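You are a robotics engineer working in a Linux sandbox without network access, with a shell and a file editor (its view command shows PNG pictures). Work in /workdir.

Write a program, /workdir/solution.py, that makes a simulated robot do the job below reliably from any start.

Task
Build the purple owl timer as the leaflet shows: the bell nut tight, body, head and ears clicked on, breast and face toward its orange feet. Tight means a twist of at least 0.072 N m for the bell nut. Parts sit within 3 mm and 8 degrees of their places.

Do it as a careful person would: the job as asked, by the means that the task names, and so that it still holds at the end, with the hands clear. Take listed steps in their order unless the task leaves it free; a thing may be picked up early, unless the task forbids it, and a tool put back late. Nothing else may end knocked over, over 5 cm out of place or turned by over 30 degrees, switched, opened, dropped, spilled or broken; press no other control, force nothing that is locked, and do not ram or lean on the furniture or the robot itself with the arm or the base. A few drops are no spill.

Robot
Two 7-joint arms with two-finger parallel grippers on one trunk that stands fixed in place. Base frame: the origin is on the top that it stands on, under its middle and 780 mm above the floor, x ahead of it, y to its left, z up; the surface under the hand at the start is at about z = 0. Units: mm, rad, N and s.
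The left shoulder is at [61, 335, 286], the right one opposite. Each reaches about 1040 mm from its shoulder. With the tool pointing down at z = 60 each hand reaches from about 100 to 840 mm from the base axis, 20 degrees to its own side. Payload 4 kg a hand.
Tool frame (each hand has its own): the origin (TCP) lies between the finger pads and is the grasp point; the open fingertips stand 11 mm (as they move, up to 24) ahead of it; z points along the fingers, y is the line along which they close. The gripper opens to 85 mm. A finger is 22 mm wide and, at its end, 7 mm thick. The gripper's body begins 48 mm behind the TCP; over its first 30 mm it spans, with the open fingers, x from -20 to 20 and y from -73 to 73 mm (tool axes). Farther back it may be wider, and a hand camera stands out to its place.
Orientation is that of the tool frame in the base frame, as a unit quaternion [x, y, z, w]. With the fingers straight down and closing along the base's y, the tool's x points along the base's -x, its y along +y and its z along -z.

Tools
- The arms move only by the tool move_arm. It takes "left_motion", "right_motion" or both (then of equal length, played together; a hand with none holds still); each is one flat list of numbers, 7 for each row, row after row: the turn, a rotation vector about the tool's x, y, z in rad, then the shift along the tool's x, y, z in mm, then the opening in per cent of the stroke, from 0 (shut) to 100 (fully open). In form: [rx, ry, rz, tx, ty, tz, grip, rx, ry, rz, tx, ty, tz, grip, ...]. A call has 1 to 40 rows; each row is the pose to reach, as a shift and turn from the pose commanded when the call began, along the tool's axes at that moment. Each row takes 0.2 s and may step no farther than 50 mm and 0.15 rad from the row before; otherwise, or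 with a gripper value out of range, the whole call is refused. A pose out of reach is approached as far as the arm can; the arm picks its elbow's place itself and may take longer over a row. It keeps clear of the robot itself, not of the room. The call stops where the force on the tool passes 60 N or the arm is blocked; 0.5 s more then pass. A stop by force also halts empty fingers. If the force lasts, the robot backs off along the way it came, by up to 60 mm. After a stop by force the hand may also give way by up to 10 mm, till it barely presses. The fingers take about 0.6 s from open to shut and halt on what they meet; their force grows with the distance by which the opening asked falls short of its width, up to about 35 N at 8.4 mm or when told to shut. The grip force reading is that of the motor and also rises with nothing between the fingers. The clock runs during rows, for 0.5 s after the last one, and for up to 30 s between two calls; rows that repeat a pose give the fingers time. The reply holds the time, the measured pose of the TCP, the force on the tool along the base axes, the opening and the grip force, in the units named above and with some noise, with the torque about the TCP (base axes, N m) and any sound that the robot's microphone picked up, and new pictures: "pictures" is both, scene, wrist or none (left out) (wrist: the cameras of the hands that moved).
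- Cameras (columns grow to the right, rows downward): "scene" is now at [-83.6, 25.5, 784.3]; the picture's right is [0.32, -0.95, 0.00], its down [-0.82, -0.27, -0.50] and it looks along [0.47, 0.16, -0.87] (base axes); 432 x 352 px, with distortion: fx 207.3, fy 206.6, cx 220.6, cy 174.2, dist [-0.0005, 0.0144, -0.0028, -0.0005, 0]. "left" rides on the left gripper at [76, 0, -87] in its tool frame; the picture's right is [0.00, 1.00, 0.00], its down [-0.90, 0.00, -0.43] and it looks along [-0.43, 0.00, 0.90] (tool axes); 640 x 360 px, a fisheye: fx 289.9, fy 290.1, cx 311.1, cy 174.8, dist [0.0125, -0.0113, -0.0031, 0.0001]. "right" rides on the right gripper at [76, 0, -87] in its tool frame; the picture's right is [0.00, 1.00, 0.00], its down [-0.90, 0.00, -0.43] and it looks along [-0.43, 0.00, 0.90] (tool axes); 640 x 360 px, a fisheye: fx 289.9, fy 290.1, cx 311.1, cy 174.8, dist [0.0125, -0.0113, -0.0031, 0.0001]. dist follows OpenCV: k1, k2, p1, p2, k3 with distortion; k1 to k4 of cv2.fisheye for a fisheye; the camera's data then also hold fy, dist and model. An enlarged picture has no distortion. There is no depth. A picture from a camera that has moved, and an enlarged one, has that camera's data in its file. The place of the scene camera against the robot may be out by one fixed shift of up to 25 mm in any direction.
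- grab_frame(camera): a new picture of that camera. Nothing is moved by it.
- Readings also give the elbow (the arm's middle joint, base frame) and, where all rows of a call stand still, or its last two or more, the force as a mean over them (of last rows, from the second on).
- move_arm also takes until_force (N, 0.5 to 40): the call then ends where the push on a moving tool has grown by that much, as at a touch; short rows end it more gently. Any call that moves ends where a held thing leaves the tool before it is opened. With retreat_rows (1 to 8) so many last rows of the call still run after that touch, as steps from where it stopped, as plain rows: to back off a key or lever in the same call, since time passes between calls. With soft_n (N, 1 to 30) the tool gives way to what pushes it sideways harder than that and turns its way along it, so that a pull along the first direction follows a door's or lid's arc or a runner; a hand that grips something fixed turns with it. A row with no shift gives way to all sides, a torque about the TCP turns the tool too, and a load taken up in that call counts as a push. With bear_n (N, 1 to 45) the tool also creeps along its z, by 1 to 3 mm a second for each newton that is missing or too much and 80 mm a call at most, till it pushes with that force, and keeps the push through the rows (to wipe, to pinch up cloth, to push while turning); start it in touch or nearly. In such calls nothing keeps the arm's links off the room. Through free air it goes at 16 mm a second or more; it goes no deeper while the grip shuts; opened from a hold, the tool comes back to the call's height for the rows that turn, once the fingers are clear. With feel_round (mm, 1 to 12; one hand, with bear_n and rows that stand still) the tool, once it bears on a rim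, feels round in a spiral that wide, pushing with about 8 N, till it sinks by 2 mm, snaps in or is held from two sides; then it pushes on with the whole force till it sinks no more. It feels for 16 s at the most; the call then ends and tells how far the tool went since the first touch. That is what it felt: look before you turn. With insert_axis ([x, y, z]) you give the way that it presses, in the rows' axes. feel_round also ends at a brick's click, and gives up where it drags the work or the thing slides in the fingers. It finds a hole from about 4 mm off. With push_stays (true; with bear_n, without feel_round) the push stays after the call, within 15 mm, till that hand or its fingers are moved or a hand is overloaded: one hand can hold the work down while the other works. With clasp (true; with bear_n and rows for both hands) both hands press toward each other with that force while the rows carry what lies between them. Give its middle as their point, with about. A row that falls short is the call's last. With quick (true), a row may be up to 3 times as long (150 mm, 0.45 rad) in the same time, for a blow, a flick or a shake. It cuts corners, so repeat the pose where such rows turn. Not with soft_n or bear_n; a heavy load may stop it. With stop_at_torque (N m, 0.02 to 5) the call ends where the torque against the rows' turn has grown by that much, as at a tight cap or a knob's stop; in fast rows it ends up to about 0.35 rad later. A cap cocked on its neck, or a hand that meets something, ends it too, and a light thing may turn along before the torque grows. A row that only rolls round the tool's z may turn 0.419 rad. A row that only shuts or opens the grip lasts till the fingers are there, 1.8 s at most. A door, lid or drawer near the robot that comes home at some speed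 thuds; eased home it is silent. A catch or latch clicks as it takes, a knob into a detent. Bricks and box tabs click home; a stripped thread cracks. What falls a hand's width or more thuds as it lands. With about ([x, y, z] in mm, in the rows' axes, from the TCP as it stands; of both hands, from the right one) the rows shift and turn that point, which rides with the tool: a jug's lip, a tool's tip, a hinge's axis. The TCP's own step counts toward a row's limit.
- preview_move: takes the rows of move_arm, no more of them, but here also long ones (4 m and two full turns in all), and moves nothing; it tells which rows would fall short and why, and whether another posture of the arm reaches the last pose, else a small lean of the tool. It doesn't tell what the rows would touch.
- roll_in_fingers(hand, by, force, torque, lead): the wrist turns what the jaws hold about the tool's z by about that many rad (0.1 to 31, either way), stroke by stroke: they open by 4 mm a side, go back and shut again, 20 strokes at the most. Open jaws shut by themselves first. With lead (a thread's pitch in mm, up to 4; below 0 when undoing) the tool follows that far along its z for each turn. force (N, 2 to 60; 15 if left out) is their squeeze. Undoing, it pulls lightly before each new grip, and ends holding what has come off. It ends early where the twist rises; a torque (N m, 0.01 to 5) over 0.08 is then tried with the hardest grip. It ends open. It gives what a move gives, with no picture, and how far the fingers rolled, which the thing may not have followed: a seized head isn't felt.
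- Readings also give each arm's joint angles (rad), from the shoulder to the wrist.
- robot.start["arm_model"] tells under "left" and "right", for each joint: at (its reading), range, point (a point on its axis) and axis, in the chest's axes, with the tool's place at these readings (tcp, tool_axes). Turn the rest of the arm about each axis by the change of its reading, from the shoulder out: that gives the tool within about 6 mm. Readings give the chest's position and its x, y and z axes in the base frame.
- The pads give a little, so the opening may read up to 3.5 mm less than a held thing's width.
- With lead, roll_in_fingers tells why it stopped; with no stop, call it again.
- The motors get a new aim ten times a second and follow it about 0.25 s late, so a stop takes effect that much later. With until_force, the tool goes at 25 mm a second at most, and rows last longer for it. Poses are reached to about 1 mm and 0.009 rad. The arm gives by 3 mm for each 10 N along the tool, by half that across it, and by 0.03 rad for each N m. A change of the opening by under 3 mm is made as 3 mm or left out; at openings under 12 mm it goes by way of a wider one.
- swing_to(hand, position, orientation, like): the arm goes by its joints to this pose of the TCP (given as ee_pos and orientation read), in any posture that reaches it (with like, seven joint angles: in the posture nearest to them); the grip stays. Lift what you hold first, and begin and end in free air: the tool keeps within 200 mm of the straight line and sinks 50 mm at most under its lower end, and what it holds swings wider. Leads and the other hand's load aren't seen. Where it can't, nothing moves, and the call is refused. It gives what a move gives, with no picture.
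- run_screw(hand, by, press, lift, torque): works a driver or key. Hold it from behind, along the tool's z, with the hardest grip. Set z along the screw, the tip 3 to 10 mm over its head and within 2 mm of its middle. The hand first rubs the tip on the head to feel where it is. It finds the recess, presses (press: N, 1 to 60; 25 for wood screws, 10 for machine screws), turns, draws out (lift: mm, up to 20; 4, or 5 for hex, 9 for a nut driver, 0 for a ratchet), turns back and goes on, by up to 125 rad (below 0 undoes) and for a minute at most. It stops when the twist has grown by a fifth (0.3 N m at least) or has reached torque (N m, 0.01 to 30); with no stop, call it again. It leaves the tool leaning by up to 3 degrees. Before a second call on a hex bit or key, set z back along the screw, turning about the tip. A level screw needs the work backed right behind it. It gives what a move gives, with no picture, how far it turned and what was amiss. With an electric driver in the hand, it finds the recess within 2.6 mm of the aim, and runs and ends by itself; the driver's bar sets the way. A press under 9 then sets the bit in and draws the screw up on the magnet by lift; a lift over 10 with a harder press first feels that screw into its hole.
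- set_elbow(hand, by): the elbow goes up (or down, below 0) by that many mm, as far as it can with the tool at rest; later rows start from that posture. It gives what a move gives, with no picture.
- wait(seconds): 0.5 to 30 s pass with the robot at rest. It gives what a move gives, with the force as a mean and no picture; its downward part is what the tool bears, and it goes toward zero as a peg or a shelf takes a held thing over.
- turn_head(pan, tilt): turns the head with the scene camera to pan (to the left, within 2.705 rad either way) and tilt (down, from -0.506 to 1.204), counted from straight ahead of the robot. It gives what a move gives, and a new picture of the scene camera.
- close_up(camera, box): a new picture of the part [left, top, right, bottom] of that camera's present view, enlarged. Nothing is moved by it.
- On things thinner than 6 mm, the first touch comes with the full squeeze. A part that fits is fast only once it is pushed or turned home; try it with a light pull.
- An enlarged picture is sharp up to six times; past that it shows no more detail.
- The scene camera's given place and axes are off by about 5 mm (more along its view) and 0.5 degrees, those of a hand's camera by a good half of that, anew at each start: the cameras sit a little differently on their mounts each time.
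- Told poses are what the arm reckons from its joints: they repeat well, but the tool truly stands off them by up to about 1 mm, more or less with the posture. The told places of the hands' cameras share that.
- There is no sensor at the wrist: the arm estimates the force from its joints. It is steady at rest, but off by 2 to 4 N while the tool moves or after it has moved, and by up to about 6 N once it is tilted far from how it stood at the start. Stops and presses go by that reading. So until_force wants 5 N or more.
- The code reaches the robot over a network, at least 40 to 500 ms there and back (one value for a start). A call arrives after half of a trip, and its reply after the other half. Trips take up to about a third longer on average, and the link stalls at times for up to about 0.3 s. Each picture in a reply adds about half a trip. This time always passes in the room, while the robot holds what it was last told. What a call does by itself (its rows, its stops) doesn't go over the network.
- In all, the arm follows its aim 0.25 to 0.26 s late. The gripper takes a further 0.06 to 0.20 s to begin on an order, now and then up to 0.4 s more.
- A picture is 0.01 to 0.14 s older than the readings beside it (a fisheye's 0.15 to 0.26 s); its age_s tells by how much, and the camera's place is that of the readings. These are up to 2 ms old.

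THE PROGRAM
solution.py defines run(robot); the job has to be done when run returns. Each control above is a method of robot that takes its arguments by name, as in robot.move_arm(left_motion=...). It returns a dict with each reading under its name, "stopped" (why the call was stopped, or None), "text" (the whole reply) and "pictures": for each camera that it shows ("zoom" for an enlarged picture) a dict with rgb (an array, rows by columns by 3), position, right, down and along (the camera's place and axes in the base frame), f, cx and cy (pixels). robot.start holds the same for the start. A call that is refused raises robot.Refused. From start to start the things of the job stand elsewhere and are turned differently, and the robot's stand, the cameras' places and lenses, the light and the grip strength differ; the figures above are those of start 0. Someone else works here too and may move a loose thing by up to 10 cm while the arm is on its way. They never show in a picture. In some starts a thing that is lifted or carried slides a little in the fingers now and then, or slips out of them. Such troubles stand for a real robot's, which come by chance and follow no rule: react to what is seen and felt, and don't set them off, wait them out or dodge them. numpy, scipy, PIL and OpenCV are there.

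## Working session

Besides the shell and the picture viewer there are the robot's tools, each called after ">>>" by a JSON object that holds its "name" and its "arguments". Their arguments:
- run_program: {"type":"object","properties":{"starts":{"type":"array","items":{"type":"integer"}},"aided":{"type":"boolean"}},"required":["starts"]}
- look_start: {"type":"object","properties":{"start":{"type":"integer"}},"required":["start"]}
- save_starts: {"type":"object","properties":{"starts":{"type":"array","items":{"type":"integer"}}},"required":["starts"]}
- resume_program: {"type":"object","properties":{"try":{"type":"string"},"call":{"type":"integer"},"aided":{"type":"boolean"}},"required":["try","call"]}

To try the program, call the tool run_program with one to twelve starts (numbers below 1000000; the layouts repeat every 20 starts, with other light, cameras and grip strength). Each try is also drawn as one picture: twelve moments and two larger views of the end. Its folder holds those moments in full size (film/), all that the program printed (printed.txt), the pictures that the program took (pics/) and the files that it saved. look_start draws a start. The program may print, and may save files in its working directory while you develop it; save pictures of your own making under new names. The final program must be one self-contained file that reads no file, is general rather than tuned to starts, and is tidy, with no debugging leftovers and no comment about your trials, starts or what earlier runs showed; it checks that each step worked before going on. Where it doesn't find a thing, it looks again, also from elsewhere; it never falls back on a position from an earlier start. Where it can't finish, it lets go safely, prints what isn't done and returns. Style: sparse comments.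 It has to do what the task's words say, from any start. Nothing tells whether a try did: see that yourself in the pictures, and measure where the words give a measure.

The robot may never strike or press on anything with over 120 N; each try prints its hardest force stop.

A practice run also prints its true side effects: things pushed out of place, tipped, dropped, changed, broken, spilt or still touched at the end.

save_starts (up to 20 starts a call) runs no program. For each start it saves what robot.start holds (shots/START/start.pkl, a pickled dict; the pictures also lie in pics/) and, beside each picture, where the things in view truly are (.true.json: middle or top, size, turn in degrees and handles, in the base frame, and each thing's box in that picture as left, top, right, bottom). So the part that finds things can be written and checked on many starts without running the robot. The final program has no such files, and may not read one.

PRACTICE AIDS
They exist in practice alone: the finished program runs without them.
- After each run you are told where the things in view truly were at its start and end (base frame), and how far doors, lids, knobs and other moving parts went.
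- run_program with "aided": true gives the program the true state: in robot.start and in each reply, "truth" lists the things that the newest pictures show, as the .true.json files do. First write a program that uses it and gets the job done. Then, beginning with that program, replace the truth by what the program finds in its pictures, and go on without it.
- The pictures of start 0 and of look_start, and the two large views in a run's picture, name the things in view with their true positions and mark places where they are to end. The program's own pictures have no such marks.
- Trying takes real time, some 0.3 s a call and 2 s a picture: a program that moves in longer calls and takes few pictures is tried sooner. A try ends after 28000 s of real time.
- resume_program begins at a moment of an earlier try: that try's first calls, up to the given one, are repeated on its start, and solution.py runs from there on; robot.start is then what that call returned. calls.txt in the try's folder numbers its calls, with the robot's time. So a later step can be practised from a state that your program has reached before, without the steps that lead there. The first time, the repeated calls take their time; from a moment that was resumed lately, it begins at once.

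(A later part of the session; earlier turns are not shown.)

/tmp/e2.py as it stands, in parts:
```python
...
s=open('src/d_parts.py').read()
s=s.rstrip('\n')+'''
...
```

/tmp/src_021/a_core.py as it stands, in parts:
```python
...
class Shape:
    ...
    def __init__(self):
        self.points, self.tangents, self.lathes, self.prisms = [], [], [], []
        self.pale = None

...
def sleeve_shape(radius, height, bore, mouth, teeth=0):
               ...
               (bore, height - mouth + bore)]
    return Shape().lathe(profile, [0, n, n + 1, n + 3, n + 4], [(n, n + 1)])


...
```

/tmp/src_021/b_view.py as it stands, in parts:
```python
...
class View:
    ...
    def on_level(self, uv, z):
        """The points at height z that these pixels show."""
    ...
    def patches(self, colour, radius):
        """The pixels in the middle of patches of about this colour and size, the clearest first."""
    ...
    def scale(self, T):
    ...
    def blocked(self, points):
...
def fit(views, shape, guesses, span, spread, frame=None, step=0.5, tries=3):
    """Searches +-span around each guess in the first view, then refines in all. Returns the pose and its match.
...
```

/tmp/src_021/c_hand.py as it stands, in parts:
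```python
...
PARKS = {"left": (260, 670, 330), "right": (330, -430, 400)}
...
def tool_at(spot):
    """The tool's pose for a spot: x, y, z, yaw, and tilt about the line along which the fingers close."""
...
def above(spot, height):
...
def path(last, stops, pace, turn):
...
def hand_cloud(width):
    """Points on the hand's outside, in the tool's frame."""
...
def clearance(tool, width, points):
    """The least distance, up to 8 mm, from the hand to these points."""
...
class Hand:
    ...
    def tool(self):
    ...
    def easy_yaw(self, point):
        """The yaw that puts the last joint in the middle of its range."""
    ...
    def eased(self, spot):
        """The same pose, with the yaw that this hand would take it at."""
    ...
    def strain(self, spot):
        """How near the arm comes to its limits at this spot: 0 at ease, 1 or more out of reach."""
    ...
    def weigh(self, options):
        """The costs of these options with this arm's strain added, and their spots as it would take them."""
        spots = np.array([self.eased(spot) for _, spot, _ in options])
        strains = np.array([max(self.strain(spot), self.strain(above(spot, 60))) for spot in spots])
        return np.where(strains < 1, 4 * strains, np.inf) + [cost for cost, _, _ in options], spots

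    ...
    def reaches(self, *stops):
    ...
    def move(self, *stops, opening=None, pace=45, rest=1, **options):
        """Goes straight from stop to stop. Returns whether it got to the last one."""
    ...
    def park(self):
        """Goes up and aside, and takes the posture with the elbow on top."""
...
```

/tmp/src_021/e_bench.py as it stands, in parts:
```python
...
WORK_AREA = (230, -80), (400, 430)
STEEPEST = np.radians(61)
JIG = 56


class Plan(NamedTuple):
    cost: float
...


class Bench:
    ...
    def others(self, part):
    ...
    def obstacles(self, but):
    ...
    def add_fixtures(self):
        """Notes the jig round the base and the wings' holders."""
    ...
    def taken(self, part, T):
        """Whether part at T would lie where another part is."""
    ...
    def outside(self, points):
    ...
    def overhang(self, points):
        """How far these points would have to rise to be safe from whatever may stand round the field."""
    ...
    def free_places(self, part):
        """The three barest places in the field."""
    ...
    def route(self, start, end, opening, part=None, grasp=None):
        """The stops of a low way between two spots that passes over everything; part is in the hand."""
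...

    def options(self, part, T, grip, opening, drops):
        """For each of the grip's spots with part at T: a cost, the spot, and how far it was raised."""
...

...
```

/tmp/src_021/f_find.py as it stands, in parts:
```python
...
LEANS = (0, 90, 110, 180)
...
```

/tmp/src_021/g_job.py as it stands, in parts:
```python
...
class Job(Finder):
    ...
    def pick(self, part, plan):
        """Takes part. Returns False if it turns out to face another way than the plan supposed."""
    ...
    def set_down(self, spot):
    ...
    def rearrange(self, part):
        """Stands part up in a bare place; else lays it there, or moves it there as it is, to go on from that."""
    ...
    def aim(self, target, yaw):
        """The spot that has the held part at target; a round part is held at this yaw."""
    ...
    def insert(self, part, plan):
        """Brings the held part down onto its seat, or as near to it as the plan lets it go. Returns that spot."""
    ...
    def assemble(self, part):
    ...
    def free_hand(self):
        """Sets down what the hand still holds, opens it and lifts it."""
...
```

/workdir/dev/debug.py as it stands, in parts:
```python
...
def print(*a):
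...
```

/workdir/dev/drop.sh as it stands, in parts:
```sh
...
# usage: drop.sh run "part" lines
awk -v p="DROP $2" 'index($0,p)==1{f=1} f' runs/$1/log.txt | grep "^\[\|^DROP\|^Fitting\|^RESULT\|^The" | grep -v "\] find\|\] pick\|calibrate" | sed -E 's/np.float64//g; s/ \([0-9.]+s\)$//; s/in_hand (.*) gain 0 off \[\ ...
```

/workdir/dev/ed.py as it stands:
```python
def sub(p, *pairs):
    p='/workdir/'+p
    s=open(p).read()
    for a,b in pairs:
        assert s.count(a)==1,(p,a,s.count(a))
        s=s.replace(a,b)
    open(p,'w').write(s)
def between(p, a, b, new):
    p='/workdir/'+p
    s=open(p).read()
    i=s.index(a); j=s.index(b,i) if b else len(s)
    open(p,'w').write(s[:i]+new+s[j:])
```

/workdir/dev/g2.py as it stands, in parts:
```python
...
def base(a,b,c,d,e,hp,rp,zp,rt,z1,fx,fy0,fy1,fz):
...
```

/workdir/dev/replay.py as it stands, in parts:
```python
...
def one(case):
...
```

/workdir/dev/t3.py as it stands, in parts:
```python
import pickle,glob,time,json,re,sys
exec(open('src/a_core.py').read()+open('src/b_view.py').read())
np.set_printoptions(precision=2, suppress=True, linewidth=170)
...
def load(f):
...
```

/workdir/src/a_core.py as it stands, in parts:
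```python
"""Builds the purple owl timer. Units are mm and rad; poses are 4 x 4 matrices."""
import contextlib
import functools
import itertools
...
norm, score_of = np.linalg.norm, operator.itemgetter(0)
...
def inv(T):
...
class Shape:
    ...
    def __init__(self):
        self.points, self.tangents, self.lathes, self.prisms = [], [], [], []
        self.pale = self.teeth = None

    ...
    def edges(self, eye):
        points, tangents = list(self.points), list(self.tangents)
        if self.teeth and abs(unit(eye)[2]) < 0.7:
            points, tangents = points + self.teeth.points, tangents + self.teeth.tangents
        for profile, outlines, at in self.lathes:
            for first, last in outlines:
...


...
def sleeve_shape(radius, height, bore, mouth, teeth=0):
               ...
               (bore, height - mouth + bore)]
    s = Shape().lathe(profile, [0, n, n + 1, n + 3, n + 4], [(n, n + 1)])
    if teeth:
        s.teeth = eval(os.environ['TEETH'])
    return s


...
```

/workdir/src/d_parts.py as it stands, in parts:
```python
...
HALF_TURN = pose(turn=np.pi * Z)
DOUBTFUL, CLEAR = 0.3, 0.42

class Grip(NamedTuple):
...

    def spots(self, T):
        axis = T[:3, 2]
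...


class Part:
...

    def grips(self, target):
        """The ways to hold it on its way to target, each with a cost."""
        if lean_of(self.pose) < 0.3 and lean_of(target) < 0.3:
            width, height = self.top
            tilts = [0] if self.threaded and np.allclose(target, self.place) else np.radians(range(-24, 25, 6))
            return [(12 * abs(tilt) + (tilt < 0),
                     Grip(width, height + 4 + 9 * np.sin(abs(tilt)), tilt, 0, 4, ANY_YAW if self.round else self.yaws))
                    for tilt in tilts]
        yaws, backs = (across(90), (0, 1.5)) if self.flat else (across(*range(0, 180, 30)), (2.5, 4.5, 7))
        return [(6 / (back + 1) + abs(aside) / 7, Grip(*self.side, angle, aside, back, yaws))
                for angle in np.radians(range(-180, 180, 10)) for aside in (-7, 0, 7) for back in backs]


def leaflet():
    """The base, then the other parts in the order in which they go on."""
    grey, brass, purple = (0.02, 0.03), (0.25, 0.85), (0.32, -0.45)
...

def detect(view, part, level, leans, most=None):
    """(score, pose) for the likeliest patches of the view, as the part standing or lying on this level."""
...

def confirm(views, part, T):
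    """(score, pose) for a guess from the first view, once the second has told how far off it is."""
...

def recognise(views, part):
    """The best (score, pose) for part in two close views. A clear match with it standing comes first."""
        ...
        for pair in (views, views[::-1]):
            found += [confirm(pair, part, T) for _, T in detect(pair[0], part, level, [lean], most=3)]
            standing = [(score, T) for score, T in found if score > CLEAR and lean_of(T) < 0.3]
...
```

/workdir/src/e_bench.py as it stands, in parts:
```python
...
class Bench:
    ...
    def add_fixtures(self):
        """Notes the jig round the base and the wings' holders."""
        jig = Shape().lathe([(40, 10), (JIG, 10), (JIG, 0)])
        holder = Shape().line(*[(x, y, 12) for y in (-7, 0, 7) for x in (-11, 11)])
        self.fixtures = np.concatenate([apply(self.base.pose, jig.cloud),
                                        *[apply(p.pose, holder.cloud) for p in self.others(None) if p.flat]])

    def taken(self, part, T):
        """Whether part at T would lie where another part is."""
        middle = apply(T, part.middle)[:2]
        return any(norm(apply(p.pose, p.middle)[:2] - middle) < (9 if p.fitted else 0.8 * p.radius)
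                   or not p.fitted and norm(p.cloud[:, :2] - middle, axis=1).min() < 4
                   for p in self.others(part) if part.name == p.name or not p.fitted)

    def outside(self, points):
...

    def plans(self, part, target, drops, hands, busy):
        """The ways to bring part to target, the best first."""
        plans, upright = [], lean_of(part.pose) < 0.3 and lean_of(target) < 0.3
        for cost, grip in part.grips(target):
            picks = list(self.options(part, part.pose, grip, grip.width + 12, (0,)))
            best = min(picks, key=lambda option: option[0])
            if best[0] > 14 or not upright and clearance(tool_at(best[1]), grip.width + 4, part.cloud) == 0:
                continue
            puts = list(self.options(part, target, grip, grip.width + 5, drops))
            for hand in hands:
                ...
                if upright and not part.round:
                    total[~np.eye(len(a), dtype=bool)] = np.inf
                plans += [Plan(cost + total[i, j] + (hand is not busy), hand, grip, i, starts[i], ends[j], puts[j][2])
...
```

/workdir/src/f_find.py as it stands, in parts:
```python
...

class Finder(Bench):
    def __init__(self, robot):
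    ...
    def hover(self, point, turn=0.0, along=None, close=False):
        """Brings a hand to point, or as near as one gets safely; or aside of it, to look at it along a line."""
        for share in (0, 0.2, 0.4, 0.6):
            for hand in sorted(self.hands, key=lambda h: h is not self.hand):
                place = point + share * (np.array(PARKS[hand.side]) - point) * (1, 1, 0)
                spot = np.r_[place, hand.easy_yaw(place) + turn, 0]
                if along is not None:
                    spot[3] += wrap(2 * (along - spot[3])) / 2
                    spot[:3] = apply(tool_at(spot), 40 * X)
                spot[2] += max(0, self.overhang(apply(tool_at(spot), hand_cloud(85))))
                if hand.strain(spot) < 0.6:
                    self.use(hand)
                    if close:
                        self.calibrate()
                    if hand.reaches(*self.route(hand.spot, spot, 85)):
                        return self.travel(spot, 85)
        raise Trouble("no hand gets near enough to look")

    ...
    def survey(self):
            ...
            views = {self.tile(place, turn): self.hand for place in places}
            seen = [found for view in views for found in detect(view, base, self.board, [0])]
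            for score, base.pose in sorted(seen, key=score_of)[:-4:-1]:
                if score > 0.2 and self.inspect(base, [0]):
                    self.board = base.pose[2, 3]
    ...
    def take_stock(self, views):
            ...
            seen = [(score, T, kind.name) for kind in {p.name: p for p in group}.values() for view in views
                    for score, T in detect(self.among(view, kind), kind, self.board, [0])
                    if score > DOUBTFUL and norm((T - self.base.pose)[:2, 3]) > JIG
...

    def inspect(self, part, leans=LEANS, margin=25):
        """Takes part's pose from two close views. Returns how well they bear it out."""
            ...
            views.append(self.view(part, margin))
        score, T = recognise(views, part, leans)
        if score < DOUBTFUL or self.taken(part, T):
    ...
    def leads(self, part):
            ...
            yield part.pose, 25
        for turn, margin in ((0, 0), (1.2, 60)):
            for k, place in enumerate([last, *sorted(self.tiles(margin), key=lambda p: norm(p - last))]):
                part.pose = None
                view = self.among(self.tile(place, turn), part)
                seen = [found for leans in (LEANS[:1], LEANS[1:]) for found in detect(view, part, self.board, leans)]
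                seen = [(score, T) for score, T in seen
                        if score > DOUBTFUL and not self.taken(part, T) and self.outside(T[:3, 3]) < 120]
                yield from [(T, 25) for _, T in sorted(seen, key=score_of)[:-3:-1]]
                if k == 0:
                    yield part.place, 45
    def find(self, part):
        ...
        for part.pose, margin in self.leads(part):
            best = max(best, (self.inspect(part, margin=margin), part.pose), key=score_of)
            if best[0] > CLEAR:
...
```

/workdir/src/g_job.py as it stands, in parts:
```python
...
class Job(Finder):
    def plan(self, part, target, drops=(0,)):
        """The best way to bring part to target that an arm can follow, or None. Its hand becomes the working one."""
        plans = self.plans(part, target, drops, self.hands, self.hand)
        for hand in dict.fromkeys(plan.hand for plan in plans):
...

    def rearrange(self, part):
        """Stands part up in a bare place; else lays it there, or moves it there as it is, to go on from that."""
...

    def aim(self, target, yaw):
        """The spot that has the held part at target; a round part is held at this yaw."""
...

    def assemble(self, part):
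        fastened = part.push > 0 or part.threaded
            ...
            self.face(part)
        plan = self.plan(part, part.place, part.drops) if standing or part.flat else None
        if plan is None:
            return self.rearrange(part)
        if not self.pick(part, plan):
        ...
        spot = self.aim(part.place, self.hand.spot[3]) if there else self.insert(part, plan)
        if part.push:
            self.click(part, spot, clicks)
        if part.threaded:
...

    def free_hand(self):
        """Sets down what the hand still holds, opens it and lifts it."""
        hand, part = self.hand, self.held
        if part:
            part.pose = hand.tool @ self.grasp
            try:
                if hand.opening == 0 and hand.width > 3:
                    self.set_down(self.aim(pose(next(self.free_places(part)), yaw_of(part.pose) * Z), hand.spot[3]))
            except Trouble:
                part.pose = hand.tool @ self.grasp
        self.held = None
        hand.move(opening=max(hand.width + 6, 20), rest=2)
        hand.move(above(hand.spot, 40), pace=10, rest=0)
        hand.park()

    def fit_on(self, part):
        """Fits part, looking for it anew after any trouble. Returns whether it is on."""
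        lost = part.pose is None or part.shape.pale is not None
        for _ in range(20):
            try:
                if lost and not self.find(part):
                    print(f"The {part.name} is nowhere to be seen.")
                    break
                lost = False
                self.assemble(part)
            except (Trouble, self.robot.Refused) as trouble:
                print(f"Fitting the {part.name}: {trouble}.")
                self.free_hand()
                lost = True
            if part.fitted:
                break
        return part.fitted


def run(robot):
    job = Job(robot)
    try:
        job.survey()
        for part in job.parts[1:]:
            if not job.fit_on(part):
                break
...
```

```bash
cd /workdir && python - <<'EOF'
import sys; sys.path.insert(0, "dev")
from ed import *
sub("src/a_core.py", ("import contextlib\n", "import collections\nimport contextlib\n"))
sub("src/f_find.py",
('''class Finder(Bench):''', '''PATIENCE = 3300  # seconds on the robot's clock


class Finder(Bench):'''),
('''        for share in (0, 0.2, 0.4, 0.6):
            for hand in sorted(self.hands, key=lambda h: h is not self.hand):
                place = point + share * (np.array(PARKS[hand.side]) - point) * (1, 1, 0)
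                spot = np.r_[place, hand.easy_yaw(place) + turn, 0]
                if along is not None:
                    spot[3] += wrap(2 * (along - spot[3])) / 2
                    spot[:3] = apply(tool_at(spot), 40 * X)
                spot[2] += max(0, self.overhang(apply(tool_at(spot), hand_cloud(85))))
                if hand.strain(spot) < 0.6:
                    self.use(hand)
                    if close:
                        self.calibrate()
                    if hand.reaches(*self.route(hand.spot, spot, 85)):
                        return self.travel(spot, 85)
''', '''        if self.hand.reply["t"] > PATIENCE:
            raise TimeoutError("it takes too long")
        hands = sorted(self.hands, key=lambda hand: hand is not self.hand)
        for share, hand, rise in itertools.product((0, 0.2, 0.4, 0.6), hands, (0, 50, 100)):
            place = point + share * (np.array(PARKS[hand.side]) - point) * (1, 1, 0)
            spot = np.r_[place, hand.easy_yaw(place) + turn, 0]
            if along is not None:
                spot[3] += wrap(2 * (along - spot[3])) / 2
                spot[:3] = apply(tool_at(spot), 40 * X)
            spot[2] += max(rise, self.overhang(apply(tool_at(spot), hand_cloud(85))))
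            if hand.strain(spot) < 0.6:
                self.use(hand)
                if close:
                    self.calibrate()
                if hand.reaches(*self.route(hand.spot, spot, 85)):
                    return self.travel(spot, 85)
'''),
("self.inspect(base, [0])", "self.inspect(base)"),
("def inspect(self, part, leans=LEANS, margin=25):", "def inspect(self, part, margin=25):"),
("recognise(views, part, leans)", "recognise(views, part)"),
('''                seen = [found for leans in (LEANS[:1], LEANS[1:]) for found in detect(view, part, self.board, leans)]
                seen = [(score, T) for score, T in seen
                        if score > DOUBTFUL and not self.taken(part, T) and self.outside(T[:3, 3]) < 120]
                yield from [(T, 25) for _, T in sorted(seen, key=score_of)[:-3:-1]]
''', '''                seen = [(score + 0.1 * (lean == 0), T) for lean in part.leans
                        for score, T in detect(view, part, self.board, lean)
                        if score > DOUBTFUL and not self.taken(part, T) and self.outside(T[:3, 3]) < 120]
                for _, T in sorted(seen, key=score_of, reverse=True)[:4]:
                    if all(norm((T - other)[:2, 3]) > 10 + part.size for other in followed):
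                        followed.append(T)
                        yield T, 25
'''),
('''        for turn, margin in ((0, 0), (1.2, 60)):
''', '''        for turn, margin in ((0, 0), (1.2, 60)):
            followed = []
'''),
("detect(view, base, self.board, [0])", "detect(view, base, self.board)"),
("kind, self.board, [0])", "kind, self.board)"),
("self.inspect(part, margin=margin)", "self.inspect(part, margin)"))
between("src/d_parts.py", "def detect(", "def confirm(", '''def detect(view, part, level, lean=0, most=None):
    """(score, pose) for the likeliest patches of the view, as the part leaning by so many degrees on this level."""
    turns = np.radians(range(0, 360, 15))
    rests = [part.resting(yaw, np.radians(lean), level) for yaw in (turns[:1] if part.round and lean % 180 == 0 else turns)]
    step, span = 0.7 + part.size / 25, 4 + 0.4 * part.size
    spread = (9, 9, 3, 0.2, 0.2, 0.3) if lean else (9, 9, 0, 0, 0, 0.3 * (not part.round))
    girth = (0.4 if part.flat and not lean else 0.8) * part.size
    seeds = view.patches(part.shows(rests[0]), girth * view.scale(pose(view.point)))
    middles = view.on_level(seeds, apply(rests[0], part.middle)[2])
    near = (abs(middles - view.point)[:, :2].max(1) < 0.85 * view.radius) & ~view.blocked(middles)
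    blockers, found = view.blockers, []
    for middle in middles[near][:most or (4 if lean else 16 if part.round else 6)]:
        guesses = [pose(middle * (1, 1, 0)) @ T for T in rests]
        view.blockers = blockers[:1]
        T, _ = fit([view], part.shape, guesses, (span, span, 0, 0, 0, 0), spread, step=step, tries=min(len(rests) + 2, 5))
        if lean and not (part.round or part.flat):
            T, _ = fit([view], part.shape, [T @ pose(turn=a * Z) for a in turns], (4, 4, 0, 0, 0, 0), spread, step=step)
        view.blockers = blockers
        found.append((judge(view, part, T), T))
    return found


''')
sub("src/d_parts.py", ("detect(pair[0], part, level, [lean], most=3)", "detect(pair[0], part, level, lean, most=3)"))
between("src/d_parts.py", "    def grips(self", "def leaflet", '''    def grips(self, target):
        """The ways to hold it on its way to target, each with a cost."""
        grips, final = [], np.allclose(target, self.place)
        if lean_of(self.pose) < 0.3 and lean_of(target) < 0.3:
            (width, height), yaws = self.top, ANY_YAW if self.round else self.yaws
            grips += [(12 * abs(tilt) + (tilt < 0), Grip(width, height + 4 + 9 * np.sin(abs(tilt)), tilt, 0, 4, yaws))
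                      for tilt in ([0] if self.threaded and final else np.radians(range(-24, 25, 6)))]
        if not (grips and final):
            yaws, backs = (across(90), (0, 1.5)) if self.flat else (across(*range(0, 180, 30)), (2.5, 4.5, 7))
            grips += [(6 / (back + 1) + abs(aside) / 7 + 4 * bool(grips), Grip(*self.side, angle, aside, back, yaws))
                      for angle in np.radians(range(-180, 180, 10)) for aside in (-7, 0, 7) for back in backs]
        return grips


''')
sub("src/e_bench.py",
('''        jig = Shape().lathe([(40, 10), (JIG, 10), (JIG, 0)])
''', '''        jig = Shape()
        for k, z in itertools.product((1, -1), (5, 11)):
            for x0, x1, y0, y1 in ((39, 46, 0, 8), (-8, 8, 39, 46), (-51, -34, 19, 26)):
                jig.line(*[(x, k * y, z) for x, y in ((x0, y0), (x1, y0), (x1, y1), (x0, y1), (x0, y0))])
'''),
('''        middle = apply(T, part.middle)[:2]
        return any(norm(apply(p.pose, p.middle)[:2] - middle) < (9 if p.fitted else 0.8 * p.radius)
                   or not p.fitted and norm(p.cloud[:, :2] - middle, axis=1).min() < 4
                   for p in self.others(part) if part.name == p.name or not p.fitted)
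''', '''        middle, cloud = apply(T, part.middle), apply(T, part.shape.cloud)
        for other in self.others(part):
            apart = norm((apply(other.pose, other.middle) - middle)[:2])
            if other.fitted:
                upper = apply(inv(other.pose), cloud[cloud[:, 2] > middle[2]])
                if part.name == other.name and apart < 9 or other.shape.share_inside(upper) > 0.4:
                    return True
            elif apart < 0.8 * other.radius or norm((other.cloud - middle)[:, :2], axis=1).min() < 4:
                return True
        return False
'''),
('''    def plans(self, part, target, drops, hands, busy):
        """The ways to bring part to target, the best first."""
        plans, upright = [], lean_of(part.pose) < 0.3 and lean_of(target) < 0.3
        for cost, grip in part.grips(target):
''', '''    def plans(self, part, targets, drops, hands, busy):
        """The ways to bring part to one of the targets, the best first."""
        plans, upright = [], lean_of(part.pose) < 0.2 and lean_of(targets[0]) < 0.2
        for cost, grip in part.grips(targets[0]):
'''),
("if best[0] > 14 or not upright and clearance(", "if best[0] > 14 or clearance("),
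("puts = list(self.options(part, target, grip, grip.width + 5, drops))", "puts = [put for T in targets for put in self.options(part, T, grip, grip.width + 5, drops)]"),
("total[~np.eye(len(a), dtype=bool)] = np.inf", "total[np.tile(np.eye(len(a)) == 0, len(targets))] = np.inf"))
sub("src/g_job.py",
('''    def plan(self, part, target, drops=(0,)):
        """The best way to bring part to target that an arm can follow, or None. Its hand becomes the working one."""
        plans = self.plans(part, target, drops,''', '''    def plan(self, part, targets, drops=(0,)):
        """The best way to one of the targets that an arm can follow, or None. Its hand becomes the working one."""
        plans = self.plans(part, targets, drops,'''),
("self.plan(part, part.place, part.drops)", "self.plan(part, [part.place], part.drops)"),
('''        if part.push:
            self.click''', '''        if part.threaded and not there and self.hand.tool[2, 3] < spot[2] + 2:
            self.grasp = self.grasp @ part.flip
            raise Trouble("it slides over the thread, so it is upside down")
        if part.push:
            self.click'''))
between("src/g_job.py", "    def rearrange(", "    def aim(", '''    def rearrange(self, part, attempt):
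        """Stands part in a bare place, or lets it tip upright there; else lays it there, to go on from that."""
        rests = [[pose(turn=yaw_of(self.base.pose) * Z)]]
        rests += [[part.resting(yaw, lean, 0) for yaw in across(0, 45, 90, 135)] for lean in (0.35, 0.6)]
        rests += [[part.resting(yaw, lean, 0) for yaw in attempt + across(0)]
                  for lean in (min(lean_of(part.pose), np.pi / 2), lean_of(part.pose))]
        for poses, place in itertools.product(rests, self.free_places(part)):
            plan = self.plan(part, [pose(place) @ T for T in poses])
            if plan:
                if self.pick(part, plan):
                    self.set_down(plan.put)
                    if self.inspect(part) == 0:
                        raise Trouble("it did not stay where it was put")
                return
        raise Trouble("no hand can take it")

''')
sub("src/g_job.py", ("def assemble(self, part):", "def assemble(self, part, attempt):"), ("return self.rearrange(part)", "return self.rearrange(part, attempt)"))
between("src/g_job.py", "    def free_hand(", None, '''    def free_hand(self):
        """Sets down what the hand still holds, opens it and lifts it."""
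        hand, part = self.hand, self.held
        if part and hand.opening == 0 and hand.width > 3:
            part.pose = hand.tool @ self.grasp
            foot = np.r_[apply(part.pose, part.middle)[:2], part.cloud[:, 2].min()]
            with contextlib.suppress(Trouble):
                self.set_down(hand.spot + np.r_[next(self.free_places(part)) - foot, 0, 0])
        if self.held:
            part.pose, self.held = hand.tool @ self.grasp, None
        hand.move(opening=max(hand.width + 6, 20), rest=2)
        hand.move(above(hand.spot, 40), pace=10, rest=0)
        hand.park()

    def fit_on(self, part):
        """Fits part, looking for it anew after any trouble. Returns whether it is on."""
        lost, troubles = part.pose is None or part.shape.pale is not None, collections.Counter()
        for attempt in range(14):
            try:
                if lost and not self.find(part):
                    print(f"The {part.name} is nowhere to be seen.")
                    break
                lost = False
                self.assemble(part, attempt)
            except (Trouble, self.robot.Refused) as trouble:
                print(f"Fitting the {part.name}: {trouble}.")
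                self.free_hand()
                lost = True
                troubles[str(trouble)] += 1
            if part.fitted or 4 in troubles.values():
                break
        return part.fitted


def run(robot):
    job = Job(robot)
    try:
        job.survey()
        for part in job.parts[1:]:
            if not job.fit_on(part):
                break
    except (Trouble, TimeoutError, robot.Refused) as trouble:
        print(f"Stopped: {trouble}.")
    finally:
        with contextlib.suppress(robot.Refused):
            job.free_hand()
    missing = [part.name for part in job.parts if not part.fitted]
    print("Not fitted: " + ", ".join(missing) if missing else "The owl timer is built.")
''')
EOF
C=$(grep THERE /tmp/index.txt | grep -E "gear THERE .*, (98|109)\)" | awk '{print $1}')
for T in "None" "Shape().ring(0*Z,teeth-0.8).ring(3.2*Z,teeth-0.8)" "Shape().ring(0*Z,teeth-0.4)"; do echo "== $T"; TEETH="$T" python dev/replay.py $C | cut -c1-150; done
```

```text
== None
BAD 130/insp295.pkl                  red gear       tilt 98 got 0.30 lean 112 off [-0. -1.  2.] by class [0.16 0.3  0.19] taken False 5.2s
ok  130/insp402.pkl                  red gear       tilt 98 got 0.56 lean 101 off [-0.  1. -2.] by class [0.16 0.56 0.24] taken False 5.4s
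ok  130/insp428.pkl                  red gear       tilt 98 got 0.61 lean 96 off [ 2. -1. -3.] by class [0.18 0.61 0.22] taken False 3.2s
ok  131/insp202.pkl                  gold gear      tilt 109 got 0.54 lean 109 off [-0.  0. -0.] by class [0.15 0.54 0.2 ] taken False 2.9s
ok  131/insp285.pkl                  gold gear      tilt 109 got 0.55 lean 109 off [-0. -0. -0.] by class [0.21 0.55 0.25] taken False 2.5s
ok  131/insp302.pkl                  gold gear      tilt 109 got 0.55 lean 113 off [0. 0. 1.] by class [0.19 0.55 0.2 ] taken False 2.4s
ok  131/insp559.pkl                  gold gear      tilt 109 got 0.53 lean 111 off [-0.  0. -1.] by class [0.21 0.53 0.27] taken False 2.5s
ok  132/insp171.pkl                  gold gear      tilt 109 got 0.49 lean 117 off [ 1. -0.  1.] by class [0.2  0.49 0.28] taken False 3.6s
ok  132/insp193.pkl                  gold gear      tilt 109 got 0.55 lean 108 off [ 0.  0. -0.] by class [0.2  0.55 0.25] taken False 2.8s
ok  132/insp251.pkl                  gold gear      tilt 109 got 0.52 lean 111 off [0. 1. 0.] by class [0.19 0.52 0.25] taken False 2.8s
ok  132/insp268.pkl                  gold gear      tilt 109 got 0.54 lean 111 off [-0.  1.  0.] by class [0.18 0.54 0.24] taken False 2.6s
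ok  132/insp585.pkl                  gold gear      tilt 109 got 0.52 lean 110 off [1. 1. 0.] by class [0.16 0.52 0.22] taken False 2.5s
ok  133/insp710.pkl                  gold gear      tilt 109 got 0.53 lean 111 off [1. 1. 1.] by class [0.18 0.53 0.22] taken False 2.4s
ok  133/insp731.pkl                  gold gear      tilt 109 got 0.53 lean 111 off [1. 1. 1.] by class [0.19 0.53 0.21] taken False 2.8s
ok  133/insp748.pkl                  gold gear      tilt 109 got 0.49 lean 108 off [-1.  1.  0.] by class [0.16 0.49 0.26] taken False 2.6s
ok  133/insp850.pkl                  gold gear      tilt 109 got 0.53 lean 111 off [0. 1. 1.] by class [0.19 0.53 0.29] taken False 2.6s
== Shape().ring(0*Z,teeth-0.8).ring(3.2*Z,teeth-0.8)
ok  130/insp295.pkl                  red gear       tilt 98 got 0.37 lean 100 off [ 0.  0. -1.] by class [0.16 0.37 0.19] taken False 5.2s
ok  130/insp402.pkl                  red gear       tilt 98 got 0.38 lean 100 off [-0.  1. -2.] by class [0.16 0.38 0.24] taken False 6.1s
ok  130/insp428.pkl                  red gear       tilt 98 got 0.37 lean 100 off [ 2. -0. -2.] by class [0.18 0.37 0.22] taken False 2.9s
ok  131/insp202.pkl                  gold gear      tilt 109 got 0.48 lean 113 off [-1.  0.  1.] by class [0.15 0.48 0.2 ] taken False 3.1s
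ok  131/insp285.pkl                  gold gear      tilt 109 got 0.47 lean 112 off [-0.  0. -0.] by class [0.21 0.47 0.25] taken False 3.0s
ok  131/insp302.pkl                  gold gear      tilt 109 got 0.47 lean 110 off [-0.  0.  1.] by class [0.19 0.47 0.2 ] taken False 3.2s
ok  131/insp559.pkl                  gold gear      tilt 109 got 0.46 lean 112 off [-0.  0.  0.] by class [0.21 0.46 0.27] taken False 3.2s
ok  132/insp171.pkl                  gold gear      tilt 109 got 0.45 lean 113 off [1. 0. 1.] by class [0.2  0.45 0.28] taken False 4.2s
ok  132/insp193.pkl                  gold gear      tilt 109 got 0.41 lean 113 off [0. 1. 0.] by class [0.2  0.41 0.25] taken False 3.1s
ok  132/insp251.pkl                  gold gear      tilt 109 got 0.29 lean 99 off [1. 0. 3.] by class [0.19 0.29 0.25] taken False 3.1s
ok  132/insp268.pkl                  gold gear      tilt 109 got 0.40 lean 112 off [0. 1. 0.] by class [0.18 0.4  0.24] taken False 3.3s
ok  132/insp585.pkl                  gold gear      tilt 109 got 0.44 lean 112 off [1. 1. 0.] by class [0.16 0.44 0.22] taken False 3.1s
ok  133/insp710.pkl                  gold gear      tilt 109 got 0.46 lean 109 off [1. 1. 1.] by class [0.18 0.46 0.22] taken False 3.0s
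ok  133/insp731.pkl                  gold gear      tilt 109 got 0.44 lean 111 off [1. 1. 1.] by class [0.19 0.44 0.21] taken False 3.2s
ok  133/insp748.pkl                  gold gear      tilt 109 got 0.41 lean 111 off [-1.  2.  1.] by class [0.16 0.41 0.26] taken False 3.0s
ok  133/insp850.pkl                  gold gear      tilt 109 got 0.43 lean 111 off [0. 1. 0.] by class [0.19 0.43 0.29] taken False 2.9s
== Shape().ring(0*Z,teeth-0.4)
BAD 130/insp295.pkl                  red gear       tilt 98 got 0.30 lean 112 off [-1.  1. -3.] by class [0.16 0.3  0.19] taken False 5.6s
ok  130/insp402.pkl                  red gear       tilt 98 got 0.38 lean 96 off [ 0.  0. -1.] by class [0.16 0.38 0.24] taken False 5.9s
ok  130/insp428.pkl                  red gear       tilt 98 got 0.38 lean 103 off [ 2. -0. -2.] by class [0.18 0.38 0.22] taken False 2.8s
ok  131/insp202.pkl                  gold gear      tilt 109 got 0.50 lean 109 off [-0.  0. -0.] by class [0.15 0.5  0.2 ] taken False 2.9s
ok  131/insp285.pkl                  gold gear      tilt 109 got 0.48 lean 109 off [-0.  0.  0.] by class [0.21 0.48 0.25] taken False 2.8s
ok  131/insp302.pkl                  gold gear      tilt 109 got 0.49 lean 109 off [-0.  0.  1.] by class [0.19 0.49 0.2 ] taken False 2.6s
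ok  131/insp559.pkl                  gold gear      tilt 109 got 0.51 lean 110 off [-0.  0.  0.] by class [0.21 0.51 0.27] taken False 3.0s
ok  132/insp171.pkl                  gold gear      tilt 109 got 0.47 lean 109 off [1. 0. 0.] by class [0.2  0.47 0.28] taken False 3.4s
ok  132/insp193.pkl                  gold gear      tilt 109 got 0.46 lean 111 off [ 0.  1. -0.] by class [0.2  0.46 0.25] taken False 3.0s
ok  132/insp251.pkl                  gold gear      tilt 109 got 0.40 lean 110 off [0. 1. 0.] by class [0.19 0.4  0.25] taken False 2.9s
ok  132/insp268.pkl                  gold gear      tilt 109 got 0.41 lean 110 off [0. 1. 0.] by class [0.18 0.41 0.24] taken False 2.8s
BAD 132/insp585.pkl                  gold gear      tilt 109 got 0.31 lean 111 off [ 4. -0.  5.] by class [0.16 0.31 0.22] taken False 3.1s
ok  133/insp710.pkl                  gold gear      tilt 109 got 0.48 lean 109 off [2. 1. 2.] by class [0.18 0.48 0.22] taken False 2.9s
ok  133/insp731.pkl                  gold gear      tilt 109 got 0.44 lean 109 off [1. 1. 1.] by class [0.19 0.44 0.21] taken False 3.1s
ok  133/insp748.pkl                  gold gear      tilt 109 got 0.43 lean 109 off [-1.  2.  1.] by class [0.16 0.43 0.26] taken False 3.3s
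ok  133/insp850.pkl                  gold gear      tilt 109 got 0.44 lean 111 off [0. 1. 1.] by class [0.19 0.44 0.29] taken False 3.1s
```

```bash
cd /workdir && python - <<'EOF'
import sys; sys.path.insert(0, "dev")
from ed import *
sub("src/a_core.py",
("self.pale = self.teeth = None", "self.pale = None"),
('''        if self.teeth and abs(unit(eye)[2]) < 0.7:
            points, tangents = points + self.teeth.points, tangents + self.teeth.tangents
''', ""),
('''    s = Shape().lathe(profile, [0, n, n + 1, n + 3, n + 4], [(n, n + 1)])
    if teeth:
        s.teeth = eval(os.environ['TEETH'])
    return s
''', '''    return Shape().lathe(profile, [0, n, n + 1, n + 3, n + 4], [(n, n + 1)])
'''))
EOF
ls shots | head -3; cat > dev/t11.py <<'EOF'
exec(open("/workdir/dev/load.py").read())
from multiprocessing import Pool
class R: start = pickle.load(open(sorted(glob.glob("/workdir/shots/*/start.pkl"))[0], "rb"))
def make(index, f="021_start131/insp076.pkl"):
    d = pickle.load(open("/workdir/runs/" + f, "rb"))
    job = Finder(R)
    for p, T in zip(job.parts, d["poses"]): p.pose = T
    job.board, job.field = d["board"], d["field"]
    job.add_fixtures()
    for p in job.parts[1:index]: p.pose, p.fitted = p.place, True
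    return job, job.parts[index]
def solve(job, part, attempt=0):
    if lean_of(part.pose) < 0.3 or part.flat:
        pl = job.plans(part, [part.place], part.drops, job.hands, job.hand)
        if pl: return "D"
    rests = [[pose(turn=yaw_of(job.base.pose) * Z)]]
    rests += [[part.resting(yaw, lean, 0) for yaw in across(0, 45, 90, 135)] for lean in (0.35, 0.6)]
    rests += [[part.resting(yaw, lean, 0) for yaw in attempt + across(0)] for lean in (min(lean_of(part.pose), np.pi / 2), lean_of(part.pose))]
    for k, poses in enumerate(rests):
        for place in job.free_places(part):
            if job.plans(part, [pose(place) @ T for T in poses], (0,), job.hands, job.hand): return str(k)
    return "-"
def lying(case):
    index, lean = case
    job, part = make(index); t0 = time.process_time()
    place = next(job.free_places(part)); out = ""
    for yaw in np.radians([0, 60, 120, 180, 240, 300]):
        part.pose = pose(place) @ part.resting(yaw, np.radians(lean), 0)
        out += solve(job, part)
    return f"{part.name} lean {lean} at {place[:2].round()}: {out} {time.process_time() - t0:.0f}s"
def near(index):
    job, part = make(index); t0 = time.process_time(); out = ""
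    for a in np.radians([25, 65, 115, 225, 315]):
        r = 39.5 + (8.5 if part.name == "bridge" else 4 if part.flat else part.radius)
        part.pose = job.base.pose @ pose(turn=a * Z) @ pose(r * X, np.pi / 2 * Z * part.flat)
        out += solve(job, part)
    return f"{part.name} near base: {out} {time.process_time() - t0:.0f}s"
if __name__ == "__main__":
    with Pool(2) as pool:
        for l in pool.imap(lying, [(2, 98), (3, 109), (3, 180), (4, 95), (4, 180), (5, 180), (6, 180), (7, 90), (7, 180), (8, 109), (8, 180), (9, 90), (11, 94), (11, 170), (12, 90)]): print(l, flush=True)
        for l in pool.imap(near, [2, 4, 5, 6, 7, 9, 11, 12]): print(l, flush=True)
EOF
time timeout 560 python dev/t11.py
```

```text
0
1
10
red gear lean 98 at [295. 145.]: 111111 71s
gold gear lean 109 at [295. 145.]: 222222 99s
gold gear lean 180 at [295. 145.]: 333333 393s
spring barrel lean 95 at [285. 145.]: 111111 56s
spring barrel lean 180 at [285. 145.]: 333333 359s
real	9m20.025s
user	0m0.717s
sys	0m0.094s
```

```bash
cd /workdir && python - <<'EOF'
import sys; sys.path.insert(0, "dev")
from ed import *
between("src/e_bench.py", "    def options(", None, '''    def site(self, part, T):
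        """T, the level that part rests on there, and the points of what stands round it."""
        level, points = apply(T, part.shape.cloud)[:, 2].min(), self.obstacles(part)
        return T, level, points[(norm(points[:, :2] - T[:2, 3], axis=1) < 200) & (points[:, 2] > level - 3)]

    def options(self, site, grip, opening, drops):
        """The grip's spots that are open to a hand at this site."""
        T, level, points = site
        for index, spot in enumerate(grip.spots(T)):
            if abs(spot[4]) > STEEPEST:
                continue
            outer = apply(tool_at(spot), hand_cloud(round(grip.width)))
            if outer[:, 2].min() < level - 0.5:
                continue
            cost, drop = min((8 / (clearance(tool_at(above(spot, drop)), opening, points) + 0.01) + 0.2 * drop, drop)
                             for drop in drops)
            exposed = max(self.overhang(outer), 0) * (0.02 + 0.15 * (abs(spot[4]) > 0.45))
            cost += exposed + 2 * spot[4] ** 2 - 0.2 * drops[0]
            if cost < 14:
                yield Option(cost, above(spot, drop), index, drop)

    def plans(self, part, targets, drops, hands, busy):
        """The ways to bring part to one of the targets, the best first."""
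        plans, upright = [], lean_of(part.pose) < 0.2 and lean_of(targets[0]) < 0.2
        own, start, sites = part.cloud, self.site(part, part.pose), [self.site(part, T) for T in targets]
        for cost, grip in part.grips(targets[0]):
            picks = [pick for pick in self.options(start, grip, grip.width + 12, (0,))
                     if clearance(tool_at(pick.spot), grip.width + 4, own) > 0]
            puts = [put for site in sites if picks for put in self.options(site, grip, grip.width + 5, drops)]
            for hand in hands if puts else ():
                (a, starts), (b, ends) = hand.weigh(picks), hand.weigh(puts)
                turn = abs(ends[:, 3] - starts[:, 3:4])
                total = (a + 0.2 * abs(starts[:, 3] - hand.spot[3]))[:, None] + b + 0.3 * turn + (turn > 0.06)
                plans += [Plan(cost + total[i, j] + (hand is not busy), hand, grip, picks[i].index, starts[i], ends[j],
                               puts[j].drop) for i, j in zip(*np.nonzero(total < 20))
                          if part.round or not upright or picks[i].index == puts[j].index]
        return sorted(plans, key=lambda plan: plan.cost)
''')
sub("src/e_bench.py", ('''class Plan(NamedTuple):''', '''class Option(NamedTuple):
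    cost: float
    spot: np.ndarray
    index: int
    drop: float


class Plan(NamedTuple):'''))
sub("src/c_hand.py",
("[self.eased(spot) for _, spot, _ in options]", "[self.eased(option.spot) for option in options]"),
("[cost for cost, _, _ in options]", "[option.cost for option in options]"))
EOF
sed -i 's/np.radians(\[0, 60, 120, 180, 240, 300\])/np.radians([0, 100, 230])/' dev/t11.py; time timeout 560 python dev/t11.py
```

```text
red gear lean 98 at [295. 145.]: 111 17s
gold gear lean 109 at [295. 145.]: 222 22s
gold gear lean 180 at [295. 145.]: 333 176s
spring barrel lean 95 at [285. 145.]: 111 15s
spring barrel lean 180 at [285. 145.]: 333 160s
bridge lean 180 at [245. 145.]: 444 68s
bell lean 180 at [285. 155.]: 333 116s
bell nut lean 90 at [295. 145.]: 111 14s
bell nut lean 180 at [295. 145.]: 444 133s
body lean 109 at [235. 165.]: 001 8s
body lean 180 at [235. 165.]: --- 82s
wing lean 90 at [285. 145.]: 210 10s
head lean 94 at [275. 165.]: --- 57s
real	9m20.012s
user	0m0.785s
sys	0m0.105s
```

```bash
cd /workdir && python - <<'EOF'
import sys; sys.path.insert(0, "dev")
from ed import *
sub("src/d_parts.py",
('''        return grips

''', '''        return [(cost, grip) for cost, grip in grips if grip.suits(self.pose) and grip.suits(target)]

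'''),
('''    def spots(self, T):''', '''    def suits(self, T):
        return abs(abs(self.angle) - lean_of(T)) < STEEPEST

    def spots(self, T):'''),
("DOUBTFUL, CLEAR =", "STEEPEST = np.radians(61)\nDOUBTFUL, CLEAR ="))
sub("src/e_bench.py", ("STEEPEST = np.radians(61)\n", ""))
EOF
cat > /tmp/t.py <<'EOF'
exec(open("/workdir/dev/t11.py").read().split("if __name__")[0])
for index, lean in ((11, 94), (8, 180), (9, 90), (7, 180), (5, 180)):
    job, part = make(index)
    place = next(job.free_places(part))
    part.pose = pose(place) @ part.resting(0.3, np.radians(lean), 0)
    start = job.site(part, part.pose)
    print(part.name, lean, place, job.field.ravel())
    for cost, grip in part.grips(part.pose):
        if grip.aside == 0 and grip.back in (4.5, 1.5):
            o = list(job.options(start, grip, grip.width + 12, (0,)))
            print("  ", round(np.degrees(grip.angle)), [(round(p.cost, 1), round(np.degrees(p.spot[4])), round(clearance(tool_at(p.spot), grip.width + 4, part.cloud), 1)) for p in o][:3])
EOF
python /tmp/t.py | sed 's/np.float64//g'
```

```text
head 94 [274.85 165.27  35.73] [194.85 -94.73 385.85 332.14]
   -150 []
   -140 [((2.3), -46, (0.0))]
   -130 [((1.8), -36, (0.0))]
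   -120 [((1.4), -26, (0.0))]
   -110 [((1.2), -16, (0.0))]
   -100 [((1.0), -6, (0.0))]
   -90 [((1.0), 4, (0.0))]
   -80 [((1.1), 14, (0.0))]
   -70 [((1.3), 24, (0.0))]
   -60 [((2.1), 34, (0.0))]
   -50 []
   -40 []
   40 []
   50 []
   60 []
   70 []
   80 [((1.3), -14, (0.0))]
   90 [((1.0), -4, (0.0))]
   100 [((1.0), 6, (0.0))]
   110 [((1.2), 16, (0.0))]
   120 [((1.4), 26, (0.0))]
   130 [((1.8), 36, (0.0))]
   140 [((2.3), 46, (0.0))]
   150 [((12.3), 56, (0.0))]
body 180 [234.85 165.27  35.73] [194.85 -94.73 385.85 332.14]
   -180 [((1.0), 0, (0.0)), ((1.0), 0, (0.0)), ((1.0), 0, (0.0))]
   -170 []
   -160 []
   -150 []
   -140 []
   -130 []
   -120 []
   120 []
   130 []
   140 []
   150 []
   160 []
   170 []
wing 90 [284.85 145.27  35.73] [194.85 -94.73 385.85 332.14]
   -150 []
   -140 []
   -130 []
   -120 []
   -110 []
   -100 [((1.1), -10, (2.0))]
   -90 [((1.0), 0, (2.0))]
   -80 [((1.1), 10, (2.0))]
   -70 []
   -60 []
   -50 []
   -40 []
   -30 []
   30 []
   40 []
   50 []
   60 []
   70 []
   80 []
   90 [((1.0), 0, (2.0))]
   100 [((1.1), 10, (2.0))]
   110 []
   120 []
   130 []
   140 []
   150 []
bell nut 180 [294.85 145.27  35.73] [194.85 -94.73 385.85 332.14]
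   -180 [((1.0), 0, (2.0)), ((1.0), 0, (2.0)), ((1.0), 0, (2.0))]
   -170 []
   -160 []
   -150 []
   -140 []
   -130 []
   -120 []
   120 []
   130 []
   140 []
   150 []
   160 []
   170 []
bridge 180 [244.85 145.27  35.73] [194.85 -94.73 385.85 332.14]
   -180 [((1.0), 0, (0.0)), ((1.0), 0, (0.0)), ((1.0), 0, (0.0))]
   -170 []
   -160 []
   -150 []
   -140 []
   -130 []
   -120 []
   120 []
   130 []
   140 []
   150 []
   160 []
   170 []
```

```bash
cd /workdir && grep -n -E "wing" runs/021_start128/log.txt | cut -c1-230 | sed -n 1,40p
```

```text
3:    3 swing_to t=9.1 l [259.7, 670.1, 329.8] F [-1.3, 1.2, -1.4] w 85.3  
6:    6 swing_to t=22.7 r [329.9, -430.1, 400.1] F [0.3, -0.7, -0.5] w 85.3  
33:      wing [435.9  16.7  35.9] yaw -177.9 lean 0.0
34:      wing [435.9 -43.1  35.9] yaw -179.0 lean 0.0
40:    43 swing_to t=111.8 l [260.0, 670.1, 330.2] F [-0.7, 0.5, -0.4] w 85.3  
62:    61 swing_to t=143.7 r [330.5, -430.2, 400.4] F [1.2, 0.3, -0.1] w 29.5  
88:    81 swing_to t=200.2 r [329.7, -430.1, 400.0] F [-1.9, 1.2, -2.2] w 85.3  
109:    92 swing_to t=246.8 r [329.9, -430.4, 399.5] F [1.2, -0.2, -0.3] w 85.3  
130:    103 swing_to t=290.9 r [329.8, -430.4, 399.4] F [0.5, -1.8, 0.3] w 85.3  
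151:    114 swing_to t=333.9 r [330.4, -429.2, 400.3] F [1.1, 0.0, -0.2] w 85.3  
172:    125 swing_to t=377.1 r [330.3, -429.6, 399.7] F [-1.0, 1.1, 0.1] w 85.3  
193:    136 swing_to t=423.5 r [329.5, -430.2, 399.7] F [1.4, 1.2, -1.4] w 85.3  
215:    148 swing_to t=470.1 r [330.4, -429.4, 399.3] F [0.2, 2.0, 1.3] w 85.3  
236:    159 swing_to t=516.7 r [329.4, -429.6, 400.5] F [-0.5, 1.0, -0.2] w 85.3  
257:    170 swing_to t=562.8 r [330.3, -430.3, 400.4] F [-1.0, 1.3, -0.7] w 85.3  
278:    181 swing_to t=610.8 r [329.7, -430.5, 399.6] F [0.0, -0.3, -1.1] w 85.3  
299:    192 swing_to t=653.7 r [329.9, -429.5, 399.7] F [0.6, -2.0, 1.1] w 85.3  
321:    204 swing_to t=695.5 r [330.4, -430.3, 400.2] F [1.4, -0.5, 0.4] w 85.3  
342:    215 swing_to t=737.5 r [330.3, -430.2, 399.8] F [-1.2, -0.4, -0.3] w 85.3  
363:    226 swing_to t=778.2 r [329.7, -429.9, 399.5] F [1.0, -0.6, 0.1] w 85.3  
383:    237 swing_to t=833.4 r [330.4, -430.5, 400.6] F [0.4, -1.0, 0.4] w 85.3  
404:    248 swing_to t=875.0 r [329.7, -430.2, 399.9] F [-1.2, -0.5, -0.1] w 85.3  
425:    259 swing_to t=916.3 r [330.2, -430.1, 399.7] F [-2.8, 0.1, 0.6] w 85.3  
446:    270 swing_to t=959.0 r [330.3, -429.4, 399.9] F [1.2, 0.9, -0.1] w 85.3  
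467:    281 swing_to t=1002.1 r [330.2, -429.1, 399.7] F [0.2, 1.8, -1.0] w 85.3  
536:    331 swing_to t=1084.1 r [329.7, -429.5, 400.0] F [1.0, 0.7, 0.6] w 39.6  
566:    379 swing_to t=1194.3 r [330.3, -429.6, 399.8] F [0.1, 0.1, -0.2] w 85.3  
585:    396 swing_to t=1236.7 l [259.7, 670.0, 330.5] F [0.5, 0.6, -0.9] w 43.9  
625:    446 swing_to t=1336.0 l [260.1, 670.3, 329.9] F [-0.8, 1.8, -0.8] w 44.3  
643:    460 swing_to t=1368.3 l [259.6, 670.1, 329.4] F [1.7, -0.2, -1.0] w 43.9  
667:    502 swing_to t=1459.5 l [260.0, 670.2, 329.9] F [-0.1, 0.8, 0.4] w 85.3  
714:    577 swing_to t=1619.0 r [329.6, -430.4, 399.9] F [-2.1, 1.1, -0.8] w 85.3  
801:    714 swing_to t=1912.8 l [259.4, 670.2, 330.0] F [-0.8, 1.6, -2.3] w 44.3  
821:    750 swing_to t=1989.8 l [260.3, 669.3, 329.9] F [-2.6, 0.6, 0.0] w 85.0  
827:    756 swing_to t=2013.4 r [329.6, -429.6, 399.9] F [-1.7, 0.1, -0.9] w 85.3  
944:    943 swing_to t=2399.3 l [260.0, 670.4, 330.0] F [-2.3, 1.5, -2.1] w 44.3  
1017:    1066 swing_to t=2644.2 l [260.5, 669.4, 330.5] F [-0.6, 0.8, -1.8] w 85.0  
1082:    1171 swing_to t=2868.8 r [330.5, -429.5, 400.0] F [-0.4, 1.8, 0.2] w 85.3  
1106:    1197 swing_to t=2924.2 l [260.4, 670.1, 329.8] F [0.3, 1.5, -1.0] w 43.9  
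1129:    1220 swing_to t=2970.2 l [259.4, 670.1, 330.0] F [-0.2, 2.0, -0.6] w 43.6  
```

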